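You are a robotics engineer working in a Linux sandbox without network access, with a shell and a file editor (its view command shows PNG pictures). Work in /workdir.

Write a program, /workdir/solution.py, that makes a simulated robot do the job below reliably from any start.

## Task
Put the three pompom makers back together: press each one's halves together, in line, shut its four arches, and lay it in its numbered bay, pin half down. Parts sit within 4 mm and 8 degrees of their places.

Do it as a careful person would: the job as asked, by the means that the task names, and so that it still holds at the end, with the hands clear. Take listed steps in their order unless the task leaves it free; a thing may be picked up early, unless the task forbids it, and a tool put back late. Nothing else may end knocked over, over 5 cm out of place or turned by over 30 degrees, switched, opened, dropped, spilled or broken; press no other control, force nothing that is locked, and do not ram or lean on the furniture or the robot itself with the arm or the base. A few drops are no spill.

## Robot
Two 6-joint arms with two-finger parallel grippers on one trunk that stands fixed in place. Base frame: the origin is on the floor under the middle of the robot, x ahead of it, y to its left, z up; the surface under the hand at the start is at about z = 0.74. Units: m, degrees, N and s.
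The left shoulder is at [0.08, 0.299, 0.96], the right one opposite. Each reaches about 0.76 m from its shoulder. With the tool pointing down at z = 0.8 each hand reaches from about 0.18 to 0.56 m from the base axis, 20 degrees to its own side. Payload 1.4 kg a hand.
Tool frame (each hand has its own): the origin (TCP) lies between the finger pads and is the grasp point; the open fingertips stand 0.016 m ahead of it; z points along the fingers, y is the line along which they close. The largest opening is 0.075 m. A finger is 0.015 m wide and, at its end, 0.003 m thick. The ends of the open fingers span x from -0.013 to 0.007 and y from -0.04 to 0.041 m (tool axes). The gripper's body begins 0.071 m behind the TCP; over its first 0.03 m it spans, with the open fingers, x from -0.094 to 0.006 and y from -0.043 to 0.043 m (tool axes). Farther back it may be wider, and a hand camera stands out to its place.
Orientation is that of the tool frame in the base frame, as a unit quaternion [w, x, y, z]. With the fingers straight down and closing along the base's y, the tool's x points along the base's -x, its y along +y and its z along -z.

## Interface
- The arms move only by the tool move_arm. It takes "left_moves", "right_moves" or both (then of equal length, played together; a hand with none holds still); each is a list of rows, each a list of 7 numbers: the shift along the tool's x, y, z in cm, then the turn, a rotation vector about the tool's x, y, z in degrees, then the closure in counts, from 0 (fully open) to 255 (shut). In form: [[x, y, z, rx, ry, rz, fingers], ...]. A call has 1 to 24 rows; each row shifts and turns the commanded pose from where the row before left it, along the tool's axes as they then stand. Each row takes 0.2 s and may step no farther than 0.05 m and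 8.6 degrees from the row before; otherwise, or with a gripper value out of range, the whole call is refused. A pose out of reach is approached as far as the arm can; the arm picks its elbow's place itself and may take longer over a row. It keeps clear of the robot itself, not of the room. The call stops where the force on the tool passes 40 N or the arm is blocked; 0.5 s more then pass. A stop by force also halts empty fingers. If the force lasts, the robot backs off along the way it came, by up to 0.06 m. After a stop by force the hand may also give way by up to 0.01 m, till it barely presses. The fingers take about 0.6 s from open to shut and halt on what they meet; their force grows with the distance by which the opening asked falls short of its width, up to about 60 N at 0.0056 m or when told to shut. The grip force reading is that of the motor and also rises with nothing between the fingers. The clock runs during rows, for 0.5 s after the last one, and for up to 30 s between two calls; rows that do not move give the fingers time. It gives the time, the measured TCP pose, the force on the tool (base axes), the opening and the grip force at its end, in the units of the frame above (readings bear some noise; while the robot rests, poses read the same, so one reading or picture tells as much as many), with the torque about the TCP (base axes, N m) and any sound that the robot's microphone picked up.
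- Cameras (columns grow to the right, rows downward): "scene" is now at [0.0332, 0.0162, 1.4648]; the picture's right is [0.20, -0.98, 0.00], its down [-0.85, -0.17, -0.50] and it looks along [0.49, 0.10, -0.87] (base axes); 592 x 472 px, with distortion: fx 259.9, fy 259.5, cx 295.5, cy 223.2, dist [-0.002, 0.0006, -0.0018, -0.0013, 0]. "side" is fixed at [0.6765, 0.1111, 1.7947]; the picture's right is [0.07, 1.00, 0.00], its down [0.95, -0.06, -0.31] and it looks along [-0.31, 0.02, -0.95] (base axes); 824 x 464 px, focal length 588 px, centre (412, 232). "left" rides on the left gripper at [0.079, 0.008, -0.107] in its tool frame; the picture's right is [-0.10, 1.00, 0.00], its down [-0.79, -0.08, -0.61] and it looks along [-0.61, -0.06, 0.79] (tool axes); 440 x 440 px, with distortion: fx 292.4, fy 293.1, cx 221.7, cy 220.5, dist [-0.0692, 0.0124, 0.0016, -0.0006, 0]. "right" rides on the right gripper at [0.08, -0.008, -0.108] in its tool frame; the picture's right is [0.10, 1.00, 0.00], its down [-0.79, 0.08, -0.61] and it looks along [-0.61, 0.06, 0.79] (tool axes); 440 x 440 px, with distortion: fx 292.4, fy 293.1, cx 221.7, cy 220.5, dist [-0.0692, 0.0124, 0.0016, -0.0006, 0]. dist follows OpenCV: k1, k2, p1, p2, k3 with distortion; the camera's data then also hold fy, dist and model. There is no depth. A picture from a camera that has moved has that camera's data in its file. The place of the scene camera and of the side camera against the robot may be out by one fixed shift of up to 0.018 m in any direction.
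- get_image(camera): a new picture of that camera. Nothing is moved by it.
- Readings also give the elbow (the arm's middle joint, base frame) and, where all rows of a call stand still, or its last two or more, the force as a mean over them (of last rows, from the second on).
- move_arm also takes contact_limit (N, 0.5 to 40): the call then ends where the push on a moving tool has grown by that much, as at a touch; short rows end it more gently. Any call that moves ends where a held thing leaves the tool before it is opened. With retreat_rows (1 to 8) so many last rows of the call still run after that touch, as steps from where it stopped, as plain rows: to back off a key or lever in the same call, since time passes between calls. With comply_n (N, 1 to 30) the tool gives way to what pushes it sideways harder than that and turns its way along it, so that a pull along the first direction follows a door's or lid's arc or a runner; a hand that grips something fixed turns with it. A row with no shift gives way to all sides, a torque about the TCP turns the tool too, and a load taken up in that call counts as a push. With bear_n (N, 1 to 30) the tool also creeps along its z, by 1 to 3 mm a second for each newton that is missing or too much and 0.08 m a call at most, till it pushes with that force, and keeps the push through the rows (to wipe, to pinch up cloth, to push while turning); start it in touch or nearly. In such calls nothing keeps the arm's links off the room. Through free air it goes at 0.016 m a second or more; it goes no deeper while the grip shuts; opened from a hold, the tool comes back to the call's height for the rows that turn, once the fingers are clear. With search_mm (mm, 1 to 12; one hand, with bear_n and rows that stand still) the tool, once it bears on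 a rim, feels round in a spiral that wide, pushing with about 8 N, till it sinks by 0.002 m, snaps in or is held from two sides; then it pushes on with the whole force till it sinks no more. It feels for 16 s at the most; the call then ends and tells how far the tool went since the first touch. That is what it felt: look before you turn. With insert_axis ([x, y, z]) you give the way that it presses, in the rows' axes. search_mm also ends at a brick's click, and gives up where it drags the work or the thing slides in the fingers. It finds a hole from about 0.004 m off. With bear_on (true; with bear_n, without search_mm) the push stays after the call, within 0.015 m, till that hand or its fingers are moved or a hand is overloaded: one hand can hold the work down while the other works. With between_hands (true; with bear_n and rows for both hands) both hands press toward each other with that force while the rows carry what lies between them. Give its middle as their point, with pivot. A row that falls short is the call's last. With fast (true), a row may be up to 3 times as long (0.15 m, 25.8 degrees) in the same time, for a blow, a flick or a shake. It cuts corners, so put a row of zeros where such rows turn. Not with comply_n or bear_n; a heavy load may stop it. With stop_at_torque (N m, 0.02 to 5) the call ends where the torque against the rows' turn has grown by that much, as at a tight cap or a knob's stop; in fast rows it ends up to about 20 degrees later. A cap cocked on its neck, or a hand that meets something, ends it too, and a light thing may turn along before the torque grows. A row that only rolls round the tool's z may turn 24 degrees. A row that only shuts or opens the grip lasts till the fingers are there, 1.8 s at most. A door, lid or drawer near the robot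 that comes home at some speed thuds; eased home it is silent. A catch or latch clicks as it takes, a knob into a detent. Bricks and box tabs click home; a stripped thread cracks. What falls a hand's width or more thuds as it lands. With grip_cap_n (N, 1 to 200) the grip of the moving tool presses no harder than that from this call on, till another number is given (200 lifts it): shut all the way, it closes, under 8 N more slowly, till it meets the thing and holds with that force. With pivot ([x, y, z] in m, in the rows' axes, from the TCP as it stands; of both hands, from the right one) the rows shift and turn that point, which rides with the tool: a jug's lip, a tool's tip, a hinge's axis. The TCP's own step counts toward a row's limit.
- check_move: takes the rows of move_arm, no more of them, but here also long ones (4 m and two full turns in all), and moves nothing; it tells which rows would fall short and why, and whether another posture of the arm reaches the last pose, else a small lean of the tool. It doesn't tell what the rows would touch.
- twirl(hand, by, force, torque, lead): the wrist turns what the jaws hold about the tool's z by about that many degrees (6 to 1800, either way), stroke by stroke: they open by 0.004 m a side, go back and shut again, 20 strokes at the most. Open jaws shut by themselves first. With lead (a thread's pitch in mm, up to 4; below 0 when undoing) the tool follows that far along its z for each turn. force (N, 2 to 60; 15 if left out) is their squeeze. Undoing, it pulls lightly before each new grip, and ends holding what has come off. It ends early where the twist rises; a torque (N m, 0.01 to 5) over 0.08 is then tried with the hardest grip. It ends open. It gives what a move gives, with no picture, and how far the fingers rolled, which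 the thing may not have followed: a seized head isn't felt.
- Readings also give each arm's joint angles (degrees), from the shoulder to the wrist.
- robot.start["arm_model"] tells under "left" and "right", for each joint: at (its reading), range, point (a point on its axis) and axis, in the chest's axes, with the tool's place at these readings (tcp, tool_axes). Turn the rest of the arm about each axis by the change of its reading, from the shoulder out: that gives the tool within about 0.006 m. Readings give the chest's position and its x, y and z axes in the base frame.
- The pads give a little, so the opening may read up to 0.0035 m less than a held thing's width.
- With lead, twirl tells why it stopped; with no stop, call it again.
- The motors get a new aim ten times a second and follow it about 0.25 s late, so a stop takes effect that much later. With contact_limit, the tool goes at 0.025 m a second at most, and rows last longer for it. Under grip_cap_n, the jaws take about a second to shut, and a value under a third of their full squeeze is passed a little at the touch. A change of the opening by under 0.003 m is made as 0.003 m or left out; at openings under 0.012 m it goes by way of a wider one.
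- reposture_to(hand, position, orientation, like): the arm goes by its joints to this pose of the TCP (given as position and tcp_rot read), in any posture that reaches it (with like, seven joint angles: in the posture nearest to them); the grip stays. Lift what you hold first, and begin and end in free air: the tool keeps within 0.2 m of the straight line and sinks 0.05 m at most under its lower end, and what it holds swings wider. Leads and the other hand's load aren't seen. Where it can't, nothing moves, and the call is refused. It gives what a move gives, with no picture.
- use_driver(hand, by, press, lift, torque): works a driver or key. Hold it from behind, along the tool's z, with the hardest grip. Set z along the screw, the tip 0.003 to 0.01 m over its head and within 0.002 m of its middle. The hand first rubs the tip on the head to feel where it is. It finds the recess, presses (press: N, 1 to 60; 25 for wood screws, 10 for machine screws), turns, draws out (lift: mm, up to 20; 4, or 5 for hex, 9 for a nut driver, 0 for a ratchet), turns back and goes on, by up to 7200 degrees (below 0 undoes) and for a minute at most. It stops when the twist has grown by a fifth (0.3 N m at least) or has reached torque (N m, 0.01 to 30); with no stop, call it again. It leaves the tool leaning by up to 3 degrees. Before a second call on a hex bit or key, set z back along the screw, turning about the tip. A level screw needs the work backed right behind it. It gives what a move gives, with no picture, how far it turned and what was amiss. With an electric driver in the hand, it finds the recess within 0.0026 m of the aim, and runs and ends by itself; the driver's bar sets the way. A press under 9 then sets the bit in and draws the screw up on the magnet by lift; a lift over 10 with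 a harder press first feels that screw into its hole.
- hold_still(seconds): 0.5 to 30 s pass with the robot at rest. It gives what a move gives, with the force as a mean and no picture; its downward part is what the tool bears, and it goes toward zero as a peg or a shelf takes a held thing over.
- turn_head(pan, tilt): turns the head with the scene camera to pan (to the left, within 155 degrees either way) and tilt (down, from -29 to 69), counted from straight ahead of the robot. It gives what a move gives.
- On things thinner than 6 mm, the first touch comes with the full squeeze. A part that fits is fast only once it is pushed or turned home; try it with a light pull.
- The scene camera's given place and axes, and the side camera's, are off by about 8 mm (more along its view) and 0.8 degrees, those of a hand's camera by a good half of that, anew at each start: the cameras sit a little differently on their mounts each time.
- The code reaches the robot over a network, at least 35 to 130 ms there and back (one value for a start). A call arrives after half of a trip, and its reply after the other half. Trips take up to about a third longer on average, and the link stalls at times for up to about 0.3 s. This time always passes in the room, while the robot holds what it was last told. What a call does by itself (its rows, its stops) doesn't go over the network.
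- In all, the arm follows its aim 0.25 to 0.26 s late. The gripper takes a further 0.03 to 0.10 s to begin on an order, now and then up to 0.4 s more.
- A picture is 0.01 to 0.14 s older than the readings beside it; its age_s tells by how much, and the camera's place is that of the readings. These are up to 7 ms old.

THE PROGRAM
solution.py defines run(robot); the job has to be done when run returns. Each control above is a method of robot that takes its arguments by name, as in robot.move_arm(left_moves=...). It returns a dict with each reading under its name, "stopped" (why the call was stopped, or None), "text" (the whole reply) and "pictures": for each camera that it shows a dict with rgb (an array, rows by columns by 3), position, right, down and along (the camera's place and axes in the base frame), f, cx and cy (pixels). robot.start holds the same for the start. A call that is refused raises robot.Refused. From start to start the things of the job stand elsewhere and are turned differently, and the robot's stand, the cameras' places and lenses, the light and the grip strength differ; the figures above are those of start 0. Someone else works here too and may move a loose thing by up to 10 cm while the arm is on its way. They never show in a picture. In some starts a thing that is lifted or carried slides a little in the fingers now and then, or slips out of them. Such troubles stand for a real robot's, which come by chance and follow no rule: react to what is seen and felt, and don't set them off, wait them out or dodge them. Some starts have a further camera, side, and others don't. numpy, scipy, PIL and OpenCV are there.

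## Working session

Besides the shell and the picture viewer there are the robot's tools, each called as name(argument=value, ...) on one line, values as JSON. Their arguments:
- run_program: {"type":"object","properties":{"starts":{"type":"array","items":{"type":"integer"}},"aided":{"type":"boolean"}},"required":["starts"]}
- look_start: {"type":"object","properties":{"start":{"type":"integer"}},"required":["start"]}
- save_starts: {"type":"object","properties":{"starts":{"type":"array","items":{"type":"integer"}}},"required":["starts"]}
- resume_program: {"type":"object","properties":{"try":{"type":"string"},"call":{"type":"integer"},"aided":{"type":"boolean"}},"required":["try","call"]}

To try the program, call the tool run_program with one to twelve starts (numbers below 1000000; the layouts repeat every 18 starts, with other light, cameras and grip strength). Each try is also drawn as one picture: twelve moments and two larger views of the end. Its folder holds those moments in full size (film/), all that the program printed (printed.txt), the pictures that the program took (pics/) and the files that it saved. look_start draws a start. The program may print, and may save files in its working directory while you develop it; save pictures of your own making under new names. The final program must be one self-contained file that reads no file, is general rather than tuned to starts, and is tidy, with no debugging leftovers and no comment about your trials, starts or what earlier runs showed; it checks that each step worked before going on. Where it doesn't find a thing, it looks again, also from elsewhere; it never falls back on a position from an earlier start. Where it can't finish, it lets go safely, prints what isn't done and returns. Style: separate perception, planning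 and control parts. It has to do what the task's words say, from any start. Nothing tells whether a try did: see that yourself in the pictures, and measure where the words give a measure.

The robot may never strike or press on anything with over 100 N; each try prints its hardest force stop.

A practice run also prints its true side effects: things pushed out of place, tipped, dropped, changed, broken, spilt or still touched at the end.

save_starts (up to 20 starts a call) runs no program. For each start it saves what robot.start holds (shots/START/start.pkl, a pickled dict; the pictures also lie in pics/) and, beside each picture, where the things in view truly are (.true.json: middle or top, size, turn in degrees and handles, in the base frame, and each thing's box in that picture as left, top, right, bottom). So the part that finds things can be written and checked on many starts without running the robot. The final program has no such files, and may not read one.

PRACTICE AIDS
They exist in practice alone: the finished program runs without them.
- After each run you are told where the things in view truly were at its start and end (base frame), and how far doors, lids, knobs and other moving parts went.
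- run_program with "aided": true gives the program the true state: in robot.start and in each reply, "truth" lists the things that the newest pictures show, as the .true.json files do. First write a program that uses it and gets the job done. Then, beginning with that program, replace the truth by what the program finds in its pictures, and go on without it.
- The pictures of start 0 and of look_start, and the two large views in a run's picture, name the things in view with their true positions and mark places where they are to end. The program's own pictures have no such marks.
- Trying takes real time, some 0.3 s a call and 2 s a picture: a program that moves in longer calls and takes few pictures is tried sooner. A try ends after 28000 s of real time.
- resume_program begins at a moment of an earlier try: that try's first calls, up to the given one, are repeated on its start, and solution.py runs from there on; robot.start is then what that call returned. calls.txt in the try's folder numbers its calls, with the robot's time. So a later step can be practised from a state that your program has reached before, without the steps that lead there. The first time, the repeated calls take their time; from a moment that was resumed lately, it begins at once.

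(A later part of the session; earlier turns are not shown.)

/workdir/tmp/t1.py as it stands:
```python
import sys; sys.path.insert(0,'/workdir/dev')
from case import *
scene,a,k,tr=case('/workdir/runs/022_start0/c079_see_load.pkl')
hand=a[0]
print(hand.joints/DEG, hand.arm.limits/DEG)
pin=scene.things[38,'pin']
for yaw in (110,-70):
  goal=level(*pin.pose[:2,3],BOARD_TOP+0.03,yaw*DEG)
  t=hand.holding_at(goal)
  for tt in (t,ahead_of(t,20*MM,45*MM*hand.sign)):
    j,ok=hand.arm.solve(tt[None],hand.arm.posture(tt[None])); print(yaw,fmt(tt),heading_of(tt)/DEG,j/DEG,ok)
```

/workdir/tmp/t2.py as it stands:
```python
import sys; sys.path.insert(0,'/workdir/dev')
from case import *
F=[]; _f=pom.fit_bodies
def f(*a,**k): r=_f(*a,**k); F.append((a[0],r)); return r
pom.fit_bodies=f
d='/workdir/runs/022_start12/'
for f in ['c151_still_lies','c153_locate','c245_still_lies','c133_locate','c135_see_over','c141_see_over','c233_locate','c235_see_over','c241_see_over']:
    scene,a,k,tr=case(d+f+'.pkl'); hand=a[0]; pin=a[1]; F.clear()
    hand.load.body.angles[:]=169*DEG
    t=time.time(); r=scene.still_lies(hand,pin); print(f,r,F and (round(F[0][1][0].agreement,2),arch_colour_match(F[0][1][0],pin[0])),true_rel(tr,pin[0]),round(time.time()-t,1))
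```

```bash
cd /workdir; cat src/8_job.py; cat dev/full.py; cat dev/t2.sh dev/t2.py
```

```text
# =============================================================================================
# The job
# =============================================================================================

SURVEY_STATIONS = (0.0, 0.16, 0.33)
HEAD_POSES = ((0, 55), (25, 55), (-25, 55), (0, 65), (0, 40))       # pan and tilt in degrees
PRESS_FORCES = (24, 29, 34)
MAX_SETBACKS, MAX_SETBACKS_IN_A_ROW = 20, 8


@dataclass(frozen=True)
class Fitting:
    """How a part goes home: lined up at this height, within this play along x and y, till it is no more than this short of it."""
    hover: float
    play: tuple
    short: float


PIN_FIT = Fitting(13 * MM, (0.8 * MM, 0.8 * MM), 6 * MM)
BAY_FIT = Fitting(17 * MM, (2 * MM, 0.9 * MM), 2.5 * MM)


def ahead_of(tool, forward, leftward=0.0, up=0.0):
    """The tool pose shifted as seen along its heading."""
    return pose(apply(turn(z=heading_of(tool)), (forward, leftward, up))) @ tool


class Job:
    def __init__(self, robot):
        self.robot = robot
        self.hands = left, right = [Hand(robot, side) for side in SIDES]
        left.partner, right.partner = right, left
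        self.scene, self.swept, self.seated = Scene(self.hands), set(), set()
        self.things = self.scene.things
        self.begun = dict.fromkeys(SIZES, 0)
        self.setbacks_in_a_row, self.chance = 0, np.random.default_rng(0)

    def whim(self, count):
        return self.chance.random(count) * np.clip(0.5 * (self.setbacks_in_a_row - 1), 0, 3)

    def planner(self):
        return Planner(self.hands, self.scene.board, self.things, self.whim)

    # ----- Looking round

    def get_ready(self):
        """Clears the head's view, lets each camera see its own fingers, and finds the board."""
        for hand in self.hands:
            hand.open()
            hand.park()
            self.scene.see_fingers(hand)
        for pan, tilt in HEAD_POSES:
            self.robot.turn_head(pan=pan, tilt=tilt)
            self.scene.see_board(self.robot.get_image(camera="scene")["pictures"]["scene"])
            if self.scene.board is not None:
                return
        raise Setback("the board was not found")

    def survey(self):
        """Looks the whole board over with both hands' cameras."""
        views, holder_seen = [], False
        first = min(self.hands, key=lambda hand: hand.parked)
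        first.partner.park()
        for hand, outward in product((first, first.partner), SURVEY_STATIONS):
            hand.open()
            hand.go(survey_pose(hand, self.scene.board, outward, self.whim))
            views.append(self.scene.look(hand))
            if outward < SURVEY_STATIONS[-1]:
                holder_seen |= self.scene.search_holder(views[-1])
        if not holder_seen:
            raise Setback("the holder was not found")
        self.scene.search_parts(views)
        self.seated = {size for size in self.seated if self.in_bay(size, 6 * MM, 10 * DEG)}

    def in_bay(self, size, within, askew):
        maker = self.things.get((size, "maker"))
        if not maker or not is_shut(maker):
            return False
        offset = bay_offset(self.things[HOLDER].pose, maker, size)
        return np.abs(offset[:3]).max() < within and np.abs(offset[3:]).max() < askew

    # ----- Taking and setting down

    def take(self, name, transfer):
        """Grips a part under the camera's eye and lifts it."""
        hand, hold = transfer.hand, transfer.hold
        hand.partner.park()
        hand.open()
        hand.go(self.things[name].pose @ transfer.grip @ FAR_LOOK)
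        hand.move(self.scene.locate(hand, name, 0.03).pose @ transfer.grip @ NEAR_LOOK)
        body = self.scene.locate(hand, name)
        grip = body.pose @ transfer.grip
        hand.open(hold.opening)
        hand.move(grip @ shift(z=-12 * MM), step=0.01)
        hand.nudge(grip @ shift(z=-12 * MM), slack=2)
        if name[1] == "maker" and is_shut(body) and not company(self.things, name):
            self.squeeze_rings(hand, name[0], grip)
        hand.move(grip, step=4 * MM)
        hand.nudge(grip, 1.2 * MM)
        hand.shut(hold.force)
        if abs(hand.gap - hold.width) > 3.5 * MM:
            raise Setback(f"the grip on the {title(name)} failed")
        hand.load = Load(name, self.scene.remove(name).at(inverse(hand.pose) @ body.pose), hand.gap, hand.pose)
        hand.move(raised(hand.pose, (transfer.path[0] - body.pose)[2, 3]), step=0.01)
        self.scene.see_load(hand)

    def squeeze_rings(self, hand, size, grip):
        """Pinches all four arches at once; they are only as narrow as the ring when they are latched."""
        hold = ring_hold(size)
        hand.move(raised(grip, -9.5 * MM), step=4 * MM)
        hand.shut(hold.force)
        if hand.gap > hold.width + 1.5 * MM:
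            self.swept.discard(size)
            raise Setback(f"the arches of the {title((size, 'maker'))} are not shut")
        hand.open(hold.opening)

    def release(self, hand):
        """Lets go of the load where it is and draws the hand back."""
        self.things[hand.load.name] = hand.carried
        hand.move(hand.pose, touching=True)
        hand.open(hand.gap + 15 * MM)
        hand.move(raised(hand.pose, 0.05), step=0.01)
        hand.open()

    def set_down(self, hand, place):
        name = hand.load.name
        hand.move(raised(hand.holding_at(place), 8 * MM), step=0.01)
        hand.move(raised(hand.holding_at(place), -4 * MM), step=3 * MM, touching=True)
        self.release(hand)
        self.scene.locate(hand, name)

    def fetch(self, name, goal, base=None):
        """Gets a part into a hand with a grip that suits the goal, setting it down on the way if need be."""
        for _ in range(3):
            transfer = self.planner().route(name, goal, base)
            self.take(name, transfer)
            if transfer.final:
                return transfer
            self.deliver(transfer)
        raise Setback(f"no good grip on the {title(name)} was found")

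    def deliver(self, transfer):
        hand = transfer.hand
        hand.move(*hand.holding_at(transfer.path[1:-1]))
        self.scene.see_load(hand)
        self.set_down(hand, transfer.path[-1])

    def lower_onto(self, hand, base, seat, fitting):
        """Lines the load up over its seat on the base and lowers it home."""
        def holding(height):
            return raised(hand.holding_at(levelled(self.things[base].pose) @ seat), height)

        hand.move(holding(fitting.hover + 15 * MM), holding(fitting.hover + 2 * MM), step=0.01)
        for _ in range(14):
            load = self.scene.see_over(hand, base)
            home = self.things[base].pose @ seat
            offset = difference(home, load)
            if np.abs(offset[3:]).max() > 3 * DEG:
                hand.move(holding(fitting.hover + 2 * MM), step=0.01)
            elif np.linalg.norm(offset[:2] @ home[:2, :2] / fitting.play) > 1:
                hand.nudge(pose((0, 0, fitting.hover) - offset[:3]) @ hand.pose, 0.5 * MM, slack=3)
            else:
                start = hand.pose
                hand.move(raised(start, -offset[2] - 2 * MM), step=2 * MM, touching=True)
                if offset[2] + (hand.pose - start)[2, 3] < fitting.short:
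                    return
                hand.move(raised(start, 2 * MM), step=4 * MM)
        raise Setback(f"the {title(hand.load.name)} does not go home on the {title(base)}")

    # ----- The three steps for each maker

    def join(self, size):
        """Sets the socket half on the pin, presses it home, and lifts it to see that the pin half comes along."""
        pin, socket = (size, "pin"), (size, "socket")
        stacked = socket in company(self.things, pin)
        transfer = self.fetch(socket, levelled(self.things[pin].pose), pin)
        hand = transfer.hand
        self.things[pin] = self.things[pin].facing(yaw_of(transfer.path[-1]))
        way = hand.holding_at(transfer.path[1:-1])
        beside = easiest(hand, [ahead_of(way[-1], 20 * MM, leftward, 10 * MM) for leftward in np.array([45, -45]) * MM * hand.sign])
        hand.move(*way[:-1], beside)
        presses = 0
        while not (presses or stacked) or self.scene.still_lies(hand, pin):
            if presses == 3:
                raise Setback(f"the halves of the {title((size, 'maker'))} do not hold together")
            self.scene.locate(hand, pin, 0.03)
            self.lower_onto(hand, pin, np.eye(4), PIN_FIT)
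            self.scene.calibration.forget(pin)
            hand.load.rest = hand.pose
            for force in PRESS_FORCES:
                hand.bear_down(force, hand.load.body.pose[:3, 3])
                if "snap" in hand.heard:
                    break
            hand.move(raised(hand.load.rest, 25 * MM), step=5 * MM)
            hand.move(beside, step=0.01)
            presses += 1
        lower = self.scene.remove(pin)
        maker = joined(size, lower, hand.carried)
        hand.load = replace(hand.load, name=(size, "maker"), body=maker.at(hand.load.body.pose))
        self.scene.joined.add(size)
        self.scene.see_load(hand)
        hand.move(way[-1], step=0.015)
        self.set_down(hand, levelled(lower.pose))

    def shut(self, size):
        """Sweeps both ends shut, and once more, a little farther, where an arch still stands open."""
        name = size, "maker"
        self.things[name] = self.things[name].facing(BENCH_YAW)
        leans, sweepers = self.planner().leans_at(size, levelled(self.things[name].pose)), self.hands
        for last_angle in SWEEP_END * np.array([1, 1.75, 2.5]):
            places = self.stand_by(name, leans)
            for hand in sweepers:
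                self.sweep(hand, size, places, leans, last_angle)
            self.scene.calibration.forget(name)
            self.things[name] = Body(part_mesh(size, "maker"), places[hand], np.zeros(4))
            hand.partner.park()
            gaps = self.scene.locate(hand, name, swing=0.2).angles.reshape(2, 2).max(0)
            sweepers = [hand for hand in self.hands if gaps[SWEPT_END[hand.side]] > 8 * DEG]
            if not sweepers:
                break
        if not is_shut(self.things[name]):
            raise Setback(f"the arches of the {title(name)} are not shut")
        self.swept.add(size)

    def stand_by(self, name, leans):
        """Brings both hands, fingers shut, over a maker; gives its place as each hand sees it."""
        seen = {}
        for hand in sorted(self.hands, key=lambda hand: hand.parked):
            hand.shut(20)
            hand.go(levelled(self.things[name].pose) @ HUB_TOP @ leans[hand.side] @ HUB_LOOK)
            place = self.scene.locate(hand, name, 0.03).pose
            seen[hand] = inverse(hand.pose) @ place
        return {hand: levelled(hand.pose @ seen[hand]) for hand in self.hands}

    @staticmethod
    def sweep(hand, size, places, leans, last_angle):
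        """The hand pushes the two arches of its end round their hinge, while its partner holds the hub down."""
        def at(angle):
            return places[hand] @ sweep_point(size, hand.side, angle) @ leans[hand.side]

        helper, start = hand.partner, hand.pose
        hub = places[helper] @ HUB_TOP @ leans[helper.side]
        helper.move(raised(hub, 15 * MM), step=0.015)
        helper.nudge(raised(hub, 15 * MM), slack=2)
        helper.move(raised(hub, -2 * MM), step=3 * MM, touching=True)
        helper.bear_down(10)
        hand.move(raised(at(SWEEP_START), 0.04))
        hand.move(at(SWEEP_START), step=0.01)
        hand.move(*map(at, np.linspace(SWEEP_START, 20 * DEG, 20)[1:]), step=0.015)
        hand.move(*map(at, np.linspace(20 * DEG, last_angle, 7)[1:]), touching=True)
        hand.move(at(25 * DEG), raised(at(25 * DEG), 0.04), start, step=0.01)
        helper.move(raised(hub, 20 * MM), hub @ HUB_LOOK, step=0.015)

    def seat(self, size):
        """Lays the maker in its bay and looks whether it lies there."""
        name = size, "maker"
        transfer = self.fetch(name, bay_pose(self.things[HOLDER].pose, size), HOLDER)
        hand = transfer.hand
        flipped = abs(wrap(yaw_of(transfer.path[-1]) - yaw_of(self.things[HOLDER].pose))) > np.pi / 2
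        way = hand.holding_at(transfer.path[1:-1])
        hand.move(*way[:-2], ahead_of(way[-1], -65 * MM, up=15 * MM))
        self.scene.locate(hand, HOLDER, 0.03)
        hand.move(way[-1])
        self.lower_onto(hand, HOLDER, bay_pose(np.eye(4), size) @ turn(z=np.pi * flipped), BAY_FIT)
        self.release(hand)
        self.scene.locate(hand, name, 4 * MM)
        if not self.in_bay(size, 4 * MM, 6 * DEG):
            raise Setback(f"the {title(name)} does not lie in its bay")
        self.seated.add(size)

    def finish_one(self):
        """Takes the maker that is easiest now through all the steps that it still needs."""
        todo = [size for size in SIZES if size not in self.seated]
        at_hand = [size for size in todo if (size, "maker") in self.things or {(size, "pin"), (size, "socket")} <= set(self.things)]
        if not at_hand or at_hand != todo and self.setbacks_in_a_row < 3:
            raise Setback("not all parts were found")
        for size in self.swept.intersection(at_hand):
            if (size, "maker") in self.things and is_shut(self.things[size, "maker"]):
                return self.seat(size)
        planner = self.planner()
        size, bench = min(((size, planner.bench(size)) for size in at_hand), key=lambda entry: entry[1].cost + self.begun[entry[0]])
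        if not np.isfinite(bench.cost):
            raise Setback("there is no room to work")
        self.begun[size] += 1
        for name in bench.blockers:
            self.deliver(self.fetch(name, self.planner().aside(name, apply(bench.place, sweep_zone(size)))))
        lower = (size, "maker") if (size, "maker") in self.things else (size, "pin")
        if np.abs(difference(levelled(self.things[lower].facing(BENCH_YAW).pose), bench.place)).max() > 1e-3:
            self.deliver(self.fetch(lower, bench.place))
        if lower[1] == "pin":
            self.join(size)
        self.shut(size)
        self.seat(size)

    # ----- Setbacks

    def let_go(self, hand):
        """Puts back what the hand holds and brings the hand clear."""
        if hand.load:
            hand.move(raised(hand.pose, max(0.0, BOARD_TOP + 0.075 - hand.pose[2, 3])), step=0.01)
            hand.go(raised(hand.load.rest, 0.05))
            hand.move(hand.load.rest, step=4 * MM, touching=True)
            self.release(hand)
        if hand.gap > 3 * MM and hand.closure == 255:
            hand.open(hand.gap + 15 * MM)
        hand.move(raised(hand.pose, max(0.0, BOARD_TOP + 0.09 - hand.pose[2, 3])), step=0.01)
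        hand.park()
        hand.open()

    def clear_hands(self):
        for hand in self.hands:
            for attempt in range(4):
                try:
                    self.let_go(hand)
                    break
                except Setback as setback:
                    print(f"While letting go: {setback}.")
                    if attempt:
                        hand.load = None

    def run(self):
        setbacks = 0
        while setbacks < MAX_SETBACKS and self.setbacks_in_a_row < MAX_SETBACKS_IN_A_ROW:
            try:
                if self.scene.board is None:
                    self.get_ready()
                self.survey()
                if len(self.seated) == len(SIZES):
                    break
                self.finish_one()
                self.setbacks_in_a_row = 0
            except Setback as setback:
                print(f"Looking again, because {setback}.")
                setbacks, self.setbacks_in_a_row = setbacks + 1, self.setbacks_in_a_row + 1
                self.clear_hands()
        self.clear_hands()
        for size in SIZES:
            print(f"The {title((size, 'maker'))} " + ("lies shut in its bay." if size in self.seated else "is NOT done."))


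def run(robot):
    Job(robot).run()
"""Runs the job with a log, overlays and (when aided) comparisons with the truth."""
from dv import *
import traceback, functools
G={}
def log(*a):
    r=G['robot']; print(f"#{r.n} t={r.last.get('clock',0):.0f}",*a,file=G['log'],flush=True)
def short(name): return 'H' if name==HOLDER else f'{name[1][0]}{name[0]}'
def true_pose(name):
    tr=G['robot'].truth
    try:
        if name==HOLDER: t=tr['maker holder']; return np.r_[t['centre'][:2],BOARD_TOP],t['yaw']+90,t['tilt']
        kind='pin' if name[1]=='maker' else name[1]; c,y=true_half(tr,name[0],kind); return c,y,tr[f'{kind} half{name[0]}']['tilt']
    except KeyError: return None
def err(name,p):
    t=true_pose(name)
    return '' if t is None else f"err {(p[:3,3]-t[0])*1e3} {(yaw_of(p)/DEG-t[1]+90)%180-90:.0f} tt{t[2]}"
def angles(size):
    try: return [G['robot'].truth[f'{COL[size]} {w} {lv} arch']['now'] for lv in ('lower','upper') for w in ('first','second')]
    except KeyError: return ''
def rel(size):
    try: return true_rel(G['robot'].truth,size)
    except KeyError: return ''
def true_bay(size):
    a,h=true_pose((size,'pin')),true_pose(HOLDER)
    if a is None or h is None: return ''
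    return f"bay {(apply(inverse(level(*h[0],h[1]*DEG)),a[0])-(*BAY_PLACE[size],BAY_FLOOR+HALF_HEIGHT))*1e3} {(a[1]-h[1]+90)%180-90:.0f} tt{a[2]}"
def lm(s,name):
    c=s.calibration; L=c.landmarks.get(name); rs=[r for r in c.records if r.landmark is L]
    if not rs: return '--'
    r=rs[-1]; m=r.whitening@difference(L.pose,r.arm.camera(r.joints)@r.in_camera)
    return f'lm{len(rs)} chi {np.linalg.norm(m[:3]):.1f}/{np.linalg.norm(m[3:]):.1f}'
RECORDS=[]
_see=Calibration.see_lying
def see(self,arm,joints,name,in_camera,fit,height):
    _see(self,arm,joints,name,in_camera,fit,height)
    RECORDS.append(dict(n=G['robot'].n,arm=self.arms.index(arm),joints=joints,name=name,in_camera=in_camera,cov=fit.covariance,agreement=fit.agreement,height=height,landmark=id(self.landmarks[name]),keep=self.landmarks[name],truth=true_pose(name),tips=list(self.tips.values())))
    pickle.dump((self.arms,RECORDS),open('records.pkl','wb'))
Calibration.see_lying=see
FITS=[]
_fit=pom.fit_bodies
def fit_logged(view,guesses,*a,**k):
    fits=_fit(view,guesses,*a,**k); FITS.append((view,guesses,fits)); return fits
pom.fit_bodies=fit_logged
def fits_text(entries): return ' ; '.join(' '.join(f"{f.agreement:.2f}{fd(difference(g.pose,f.body.pose))}" for g,f in zip(gs,fs)) for _,gs,fs in entries)
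def draw(entries,tag=''):
    if entries:
        v,_,fs=max(entries,key=lambda e:e[2][0].agreement); cam=v.camera; v.camera=v.cam0
        try: overlay(v,[f.body for f in fs],f"o{G['robot'].n:03d}{tag}.jpg")
        finally: v.camera=cam
_hv=HandView.__init__
def hv(self,hand,pic): _hv(self,hand,pic); self.cam0=self.camera
HandView.__init__=hv
def after(cls,name):
    def deco(report):
        f=getattr(cls,name)
        @functools.wraps(f)
        def g(self,*a,**k):
            n=len(FITS); t=time.time(); out=None; ok=False; r=G['robot']; n0=r.n
            case=dumps((self,a,k)) if cls is Scene and name!='see_board' and G.get('save') else None
            try: out=f(self,*a,**k); ok=True; return out
            finally:
                if case: pickle.dump(dict(name=name,case=case,picture=r.picture if r.n>n0 else None,truth=r.truth),open(f'c{r.n:03d}_{name}.pkl','wb'))
                try: report(self,out,FITS[n:],('' if ok else 'FAILED ')+f'({time.time()-t:.1f}s)',*a,**k)
                except Exception: log('report error',name,traceback.format_exc())
        setattr(cls,name,g)
    return deco
@after(Scene,'locate')
def _(s,out,fits,st,hand,name,reach=0,swing=0):
    draw(fits); b=s.things.get(name); log(' locate',hand.side[0],short(name),st,fits_text(fits),'->',fmt(b.pose),(b.angles/DEG).round(),lm(s,name),err(name,b.pose))
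@after(Scene,'see_load')
def _(s,out,fits,st,hand,*o):
    draw(fits); log(' load',hand.side[0],hand.load and short(hand.load.name),st,fits_text(fits),f'gap {hand.gap*1e3:.1f}',hand.load and err(hand.load.name,hand.carried.pose))
@after(Scene,'still_lies')
def _(s,out,fits,st,hand,name): draw(fits); log(' lies',out,st,fits_text(fits),rel(name[0]))
@after(Scene,'see_over')
def _(s,out,fits,st,hand,base):
    draw(fits[:1]); size=hand.load.name[0]; b=s.things[base].pose if base!=HOLDER else bay_pose(s.things[base].pose,size)
    log(' over',st,fits_text(fits[:1]),[round(f.agreement,2) for f in fits[-1][2]],'rel',out is not None and fd(difference(b,out)),'true',rel(size) if base!=HOLDER else true_bay(size))
@after(Scene,'see_fingers')
def _(s,out,fits,st,hand): log(' fingers',hand.side[0],fits_text(fits))
@after(Scene,'see_board')
def _(s,out,fits,st,pic): log(' board',s.board is not None and fmt(s.board),G['robot'].truth.get('work board',{}).get('centre'))
@after(Scene,'search_holder')
def _(s,out,fits,st,view):
    draw(fits); log(' holder',out,st,fits_text(fits),HOLDER in s.things and (fmt(s.things[HOLDER].pose),err(HOLDER,s.things[HOLDER].pose)),lm(s,HOLDER))
@after(Scene,'search_parts')
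def _(s,out,fits,st,views):
    log('SURVEY',st,len(fits),'fits',[round(f[2][0].agreement,2) for f in fits])
    for n,b in s.things.items(): log('   ',short(n),fmt(b.pose),(b.angles/DEG).round(),lm(s,n),err(n,b.pose))
    ims=[]
    for i,v in enumerate(views):
        if s.things: overlay(v,list(s.things.values()),'_t.jpg'); ims.append(cv2.resize(cv2.imread('_t.jpg'),(600,600),interpolation=cv2.INTER_AREA))
    if len(ims)==6: cv2.imwrite(f"s{G['robot'].n:03d}.jpg",np.vstack([np.hstack(ims[:3]),np.hstack(ims[3:])]))
    FITS.clear()
@after(Planner,'route')
def _(s,t,fits,st,name,goal,base=None):
    if t: log('ROUTE',short(name),st,t.hand.side,f'cost {t.cost:.1f} pitch {np.degrees(np.arccos(-t.grip[2,2]))*np.sign(-t.grip[2,0] if False else 1):.0f} head {heading_of(t.grip)/DEG:.0f}',t.final,fmt(s.things[name].pose),'->',fmt(t.path[-1]))
@after(Planner,'bench')
def _(s,b,fits,st,size): log('BENCH',size,st,f'{b.cost:.1f}',b.place is not None and fmt(b.place),b.blockers)
@after(Hand,'shut')
def _(h,out,fits,st,force): log(' shut',h.side[0],f'gap {h.gap*1e3:.1f}')
@after(Hand,'bear_down')
def _(h,out,fits,st,force,*a): log(' bear',h.side[0],force,st,G['robot'].last[h.side+'_contact_force'],fmt(h.carried.pose) if h.load else fmt(h.pose),repr(h.heard))
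@after(Job,'lower_onto')
def _(j,out,fits,st,hand,base,*a): log(' lowered',st,hand.load and fmt(hand.carried.pose),fmt(j.things[base].pose),G['robot'].last[hand.side+'_contact_force'],repr(hand.heard))
@after(Job,'join')
def _(j,out,fits,st,size): log('JOINED',size,st,rel(size))
@after(Job,'shut')
def _(j,out,fits,st,size): log('SHUT',size,st,angles(size))
@after(Job,'seat')
def _(j,out,fits,st,size):
    m=j.things.get((size,'maker')); log('SEATED',size,st,m and fd(bay_offset(j.things[HOLDER].pose,m,size)),true_bay(size),angles(size),rel(size))
_print=print
def job_print(*a): _print(f"#{G['robot'].n}",*a); log('!!!',*a)
pom.print=job_print
_send=Hand._send
def send(self,*a,**k):
    try: return _send(self,*a,**k)
    finally:
        if self.heard: log('   heard',self.heard)
Hand._send=send
_survey=Job.survey
def survey(self):
    r=G['robot']
    open(f'j{r.n:03d}.state','wb').write(dumps((r.n,self)))
    return _survey(self)
Job.survey=survey
def run(robot,state=None):
    G['robot']=robot=Rec(robot); G['log']=open('log.txt','w'); G['save']=True; t=time.time()
    try: (load_state(state,robot) if state else Job(robot)).run()
    except Exception: log(traceback.format_exc()); raise
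    print(f"{robot.n} calls, {time.time()-t:.0f} s real, clock {robot.last['clock']:.0f}")
#!/bin/bash
cd /workdir/dev; export OMP_NUM_THREADS=1
python t2.py 0 "$@" > ../tmp/t2_0.txt 2>&1 & python t2.py 1 "$@" > ../tmp/t2_1.txt 2>&1; wait; sort ../tmp/t2_[01].txt | cut -c1-260
"""Re-runs saved cases of all kinds; prints what is off."""
from case import *
import full, pom
from full import FITS, err, short, G, true_pose
class R: n=0; last={}
def angerr(name,body):
    a=full.angles(name[0])
    if a=='': return 0
    a=np.array(a); a=a[:2] if name[1]=='pin' else a[2:] if name[1]=='socket' else a
    b=body.angles/DEG; return min(np.abs(a-b).max(),np.abs(a-b.reshape(-1,2)[:,::-1].ravel()).max(),*( [np.abs(np.sort(a)-np.sort(b)).max()] ))
def off(name,b):
    t=true_pose(name)
    if t is None: return ''
    e=np.linalg.norm(t[0]-b.pose[:3,3])>(0.025 if '104' in G['path'] else 0.012) or abs((yaw_of(b.pose)/DEG-t[1]+90)%180-90)>4 or (name!=HOLDER and angerr(name,b)>13)
    return f'{short(name)} {err(name,b.pose)} {(b.angles/DEG).round()} {name!=HOLDER and full.angles(name[0])}; ' if e else ''
def one(path):
    s,a,k,tr=case(path); r=R(); r.truth=tr; G['robot']=r; G['path']=path.split('/')[-2]; G['log']=open('/dev/null','w'); FITS.clear()
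    kind=path.split('/')[-1][5:-4]; t=time.time(); tag=path.split('/')[-2][4:]+' '+path.split('/')[-1][:-4]
    try: out=getattr(Scene,kind).__wrapped__(s,*a,**k); msg=''
    except Setback as e: msg=f'FAIL {e} '
    ag=' '.join('/'.join(f'{f.agreement:.2f}' for f in e[2]) for e in FITS)
    if kind=='search_parts': msg+=''.join(off(n,b) for n,b in s.things.items())+'|'+' '.join(map(short,s.things))+f'| {len(FITS)} fits'; ag=''
    if kind=='locate' and not msg: msg=off(a[1],s.things[a[1]])
    if kind=='search_holder': msg=off(HOLDER,s.things[HOLDER]) if out else 'not found'
    if kind=='see_load' and not msg: msg=off(a[0].load.name,a[0].carried)
    if kind=='still_lies': msg=f'{out} {full.rel(a[1][0])}'
    if msg or time.time()-t>4: print(tag,f'{time.time()-t:.1f}s',msg,ag,flush=True)
if __name__=='__main__':
    files=sorted(f for pat in sys.argv[2:] for f in glob.glob('/workdir/runs/'+pat)); part=sys.argv[1]
    for f in files if part=='-' else files[int(part)::2]: one(f)
```

```bash
cd /workdir; cat dev/e8.py dev/case.py dev/t1.py dev/ed.py dev/dry.py; cat dev/dv.py; ls runs/023_start3 | head -30; du -sh runs
```

```text
"""Statistics of the colour tests for true and false sightings."""
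from case import *
import full
from full import G, true_pose, FITS, short
class R: n=0; last={}
rows=[]
def bo(self,body):
    faces, arches = body.faces(), body.mesh.link > 0
    hub = self.view.silhouette(faces[~arches]) * self.weight
    rest = self.view.silhouette(faces[arches]) * self.weight * (1 - hub)
    g,a=np.average(self.grey, weights=hub + 1e-6),np.average(self.alike, weights=rest + 1e-6)
    name=MESHES[id(body.mesh)]; ts=[true_pose((name[0],k)) for k in ('pin','socket')]; d=min(np.linalg.norm(t[0][:2]-body.pose[:2,3]) for t in ts if t)
    ag=[f[2][0].agreement for f in FITS if f[2][0].body is body]
    print(tag,short(name),'T' if d<0.025 else 'F',f'{ag[0]:.2f} {g:.2f} {a:.2f}',fmt(body.pose),flush=True); return g>0.4 and a>0.2
ColourEvidence.bears_out=bo
files=[f for x in 'start0/c020 start0/c159 start0/c290 start0/c732 start0/c841 start0/c971 start101/c019 start101/c063 start101/c583 start104/c019 start104/c401 start104/c560 start3/c020 start3/c892 start3/c927 start3/c652'.split() for f in glob.glob(f'/workdir/runs/023_{x}_search_parts.pkl')]
for f in files[int(sys.argv[1])::2]:
    s,a,k,tr=case(f); r=R(); r.truth=tr; G['robot']=r; tag=f[18:-17]; FITS.clear(); Scene.search_parts.__wrapped__(s,*a)
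import sys; sys.path.insert(0,'/workdir/dev')
from dv import *
import glob
class Fake:
    def __init__(s,pic): s.pic=pic
    def get_image(s,camera): return s.pic
def case(path):
    c=pickle.load(open(path,'rb')); scene,a,k=loads(c['case'],Fake(c['picture']))
    for v in a[0] if c['name']=='search_parts' else a[:1] if c['name']=='search_holder' else ():
        v.board,v.traits=np.ones_like(v.usable),colour_traits(blur(v.image,0.7)); v.mark_board(scene.board)
    return scene,a,k,c['truth']
"""Re-runs saved locate cases."""
from case import *
import full, pom
from full import FITS, fits_text, err, short, G
class R: n=0; last={}
def one(path,out=None):
    s,a,k,tr=case(path); r=R(); r.truth=tr; G['robot']=r; G['log']=open('/dev/null','w'); FITS.clear()
    name=a[1]; t=time.time()
    try: Scene.locate.__wrapped__(s,*a,**k); ok='ok  '
    except Setback as e: ok='FAIL'
    if not FITS: print(path[-35:],'no fit'); return
    v,gs,fs=max(FITS,key=lambda e:e[2][0].agreement) if ok=='FAIL' else min(FITS,key=lambda e:np.abs(np.sort(e[2][0].body.angles)-np.sort(s.things[name].angles)).sum()-1e-4*e[2][0].agreement)
    print(path.split('/')[-2][4:],path.split('/')[-1][:4],short(name),ok,f'{time.time()-t:.1f}s',' '.join(f'{e[2][0].agreement:.2f}' for e in FITS),fd(difference(gs[0].pose,fs[0].body.pose)),(fs[0].body.angles/DEG).round(),err(name,fs[0].body.pose),name!=HOLDER and full.angles(name[0]),flush=True)
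    if out: v.camera=v.cam0; v.usable=v.usable*(0.3+0.7*v.board); overlay(v,[f.body for f in fs],out)
if __name__=='__main__':
    os.chdir('/workdir/tmp')
    for i,x in enumerate(sys.argv[1:]):
        r,n=x.split(':'); one(glob.glob(f'/workdir/runs/{r if "_" in r else "023_start"+r}/c{int(n):03d}_locate.pkl')[0],f'/workdir/tmp/t{i}.jpg')
def sub(path, old, new, n=1):
    path='/workdir/src/'+path
    s=open(path).read(); assert s.count(old)==n,(path,old,s.count(old)); open(path,'w').write(s.replace(old,new))
"""Kinematic dry run of the planner on true or random layouts."""
import sys; sys.path.insert(0,'/workdir/dev')
from dv import *
from tr import truth
class Rb: pass
def layout(s,rng):
    T=truth(s); board=level(*T['board'],BOARD_TOP,0)
    things={HOLDER:Body(holder_mesh(),level(*T['holder'][:2],BOARD_TOP,T['holder'][2]))}
    for k,v in T.items():
        if isinstance(k,tuple): things[k]=Body(part_mesh(*k),level(v[0],v[1],BOARD_TOP+REST[k[1]],v[2]),[WIDE_OPEN]*2)
    if s>=18:
        for k in list(things):
            for _ in range(50):
                b=things[k]; r=0.1 if k!=HOLDER else 0.05*(rng.random()<0.4)
                c=b.at(shift(*rng.uniform(-r,r,2)*0.7)@b.pose@turn(z=rng.uniform(-1,1)*(1.0 if k!=HOLDER else r*3)))
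                g=Ground(board,{n:t for n,t in things.items() if n!=k})
                if min(g.rooms(apply(c.pose,footprint(c))).values())>0.008 and on_board(board,c.pose[:3,3],0.01 if k!=HOLDER else 0.07): things[k]=c; break
    return board,things
def dry(s):
    rng=np.random.default_rng(s); rb=Rb(); rb.start=pickle.load(open(f'/workdir/shots/{s%36}/start.pkl','rb'))
    hands=[Hand(rb,x) for x in SIDES]; board,things=layout(s,rng); out=[]; t0=time.time()
    P=lambda: Planner(hands,board,things,lambda n: np.zeros(n))
    def bring(name,goal,base=None):
        for _ in range(3):
            t=P().route(name,goal,base); pitch=np.degrees(np.arccos(-t.grip[2,2]))*np.sign(-t.grip[2,0])
            out.append(f"{name[1][0]}{t.hand.side[0].upper()}{pitch:.0f}:{t.cost:.1f}"+('' if t.final else '>')); things[name]=things[name].at(t.path[-1])
            if t.final: return
        raise Setback('loop')
    try:
        for h in hands:
            for o in (0.11,0.33):
                if not np.isfinite(strain(h.arm,survey_pose(h,board,o,lambda n: np.zeros(n))[None])[0]): out.append('SURVEY!')
        todo=list(SIZES)
        while todo:
            p=P(); B={z:p.bench(z) for z in todo}; size=min(todo,key=lambda z:B[z].cost); b=B[size]; todo.remove(size)
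            if not np.isfinite(b.cost): raise Setback('no bench')
            out.append(f"| {size}@({b.place[0,3]:.2f},{b.place[1,3]:.2f},{yaw_of(b.place)/DEG:.0f}){b.cost:.1f}")
            for n in b.blockers: out.append(f'[{n[0]}'); bring(n,P().aside(n,apply(b.place,sweep_zone(size)))); out[-1]+=']'
            if distance(things[size,'pin'].pose,b.place)>0.002: bring((size,'pin'),b.place)
            bring((size,'socket'),b.place,(size,'pin')); del things[size,'pin'],things[size,'socket']
            things[size,'maker']=Body(part_mesh(size,'maker'),b.place,[0]*4); P().leans_at(size,b.place)
            bring((size,'maker'),bay_pose(things[HOLDER].pose,size),HOLDER)
    except Setback as e: out.append(f'FAIL {e}')
    print(s,f'{time.time()-t0:.0f}s',' '.join(out),flush=True)
if __name__=='__main__':
    for s in range(*map(int,sys.argv[1:])): dry(s)
"""Development helpers (not part of the solution)."""
import os,sys,pickle,time
os.environ.setdefault('OMP_NUM_THREADS','1'); os.environ.setdefault('OPENBLAS_NUM_THREADS','1')
import numpy as np, cv2
import pom
from pom import *
np.set_printoptions(precision=2, suppress=True, linewidth=170)
class Rec:
    def __init__(s,robot,verbose=False):
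        s._r=robot; s.start=robot.start; s.Refused=robot.Refused; s.n=0; s.last=robot.start; s.truth={}; s.f=open('calls_full.txt','w'); s.note(robot.start)
    def note(s,rep):
        if isinstance(rep,dict):
            for t in rep.get('truth',None) or []:
                k=t['name']+(str(int(round(t['size'][0]*1000-31))) if 'half' in t['name'] else '')
                s.truth[k]=t
    def __getattr__(s,name):
        f=getattr(s._r,name)
        def call(**kw):
            rep=f(**kw); s.n+=1; s.note(rep)
            if name!='get_image': s.last=rep
            else: s.picture=rep
            o={k:(len(v) if k.endswith('moves') else v) for k,v in kw.items()}
            txt=rep.get('text','')
            s.f.write(f"#{s.n} {name} {o} stopped={rep.get('stopped')}\n   {txt if name!='get_image' else ''}\n"); s.f.flush()
            if rep.get('stopped'): print('  !! call',s.n,'stopped:',rep['stopped'])
            return rep
        return call
def fmt(p):
    return f"({p[0,3]*1e3:.1f},{p[1,3]*1e3:.1f},{(p[2,3]-BOARD_TOP)*1e3:.1f} yaw {yaw_of(p)/DEG:.1f} tilt {min(tilt_of(p),np.pi-tilt_of(p))/DEG:.1f})"
def fd(d): return f"[{d[0]*1e3:.1f} {d[1]*1e3:.1f} {d[2]*1e3:.1f} | {d[3]/DEG:.1f} {d[4]/DEG:.1f} {d[5]/DEG:.1f}]"
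def overlay(view,bodies,name):
    im=view.image.copy()*(0.6+0.4*view.usable[...,None]); im=cv2.resize(im,None,fx=2,fy=2,interpolation=cv2.INTER_CUBIC).clip(0,255)
    faces=np.concatenate([b.faces() for b in bodies]); lab=np.concatenate([b.mesh.link+10*i+1 for i,b in enumerate(bodies)])
    px,dep=view.project(faces); ok=dep.min(1)>0.02
    ids,_=rasterise((px[ok]+0.5)*2-0.5,dep[ok],im.shape[1],im.shape[0]); L=np.r_[lab[ok],0][ids]
    e=(L!=np.roll(L,1,0))|(L!=np.roll(L,1,1)); im[e]=0.4*im[e]+0.6*np.array((255,255,0))
    cv2.imwrite(name,np.uint8(im)[::-1,::-1,::-1])
MESHES={id(part_mesh(z,k)):(z,k) for z in SIZES for k in ('pin','socket','maker')}; MESHES[id(holder_mesh())]=HOLDER
def _img(a,scale): return np.float32(a)/scale
class _P(pickle.Pickler):
    def persistent_id(s,o): return 'robot' if isinstance(o,Rec) else MESHES.get(id(o))
    def reducer_override(s,o):
        if isinstance(o,np.ndarray) and o.dtype==np.float32 and o.size>100000: return _img,(np.uint8(o+0.5),1)
        return NotImplemented
def dumps(o):
    import io; f=io.BytesIO(); _P(f).dump(o); return f.getvalue()
def loads(b,rec):
    import io
    class U(pickle.Unpickler):
        def persistent_load(s,i): return rec if i=='robot' else holder_mesh() if i==HOLDER else part_mesh(*i)
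    return U(io.BytesIO(b)).load()
def load_state(path,rec):
    n,state=loads(open(path,'rb').read(),rec); rec.n=n
    return state
COL={38:'white',48:'teal',58:'blue'}
def true_half(tr,size,kind):
    lv='lower' if kind=='pin' else 'upper'; t=tr[f'{kind} half{size}']
    pv=[tr[f'{COL[size]} {w} {lv} arch']['pivot'] for w in ('first','second')]
    c=np.mean([t['centre'][:2],pv[0][:2],pv[1][:2]],0); z=t['centre'][2]+(0.003 if kind=='pin' else -0.008)
    return np.r_[c,z],t['yaw']
def true_rel(tr,size):
    a,ya=true_half(tr,size,'pin'); b,yb=true_half(tr,size,'socket')
    return np.r_[(b-a)*1e3,(yb-ya+90)%180-90]
_t.jpg
c002_see_fingers.pkl
c004_see_fingers.pkl
c009_search_holder.pkl
c011_search_holder.pkl
c016_search_holder.pkl
c018_search_holder.pkl
c020_search_parts.pkl
c023_locate.pkl
c025_locate.pkl
c033_see_load.pkl
c035_see_load.pkl
c042_locate.pkl
c046_locate.pkl
c052_search_holder.pkl
c054_search_holder.pkl
c059_search_holder.pkl
c061_search_holder.pkl
c063_search_parts.pkl
c066_locate.pkl
c071_search_holder.pkl
c073_search_holder.pkl
c078_search_holder.pkl
c080_search_holder.pkl
c082_search_parts.pkl
c086_locate.pkl
c088_locate.pkl
c094_see_load.pkl
c096_see_load.pkl
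c103_locate.pkl
2.1G	runs
```

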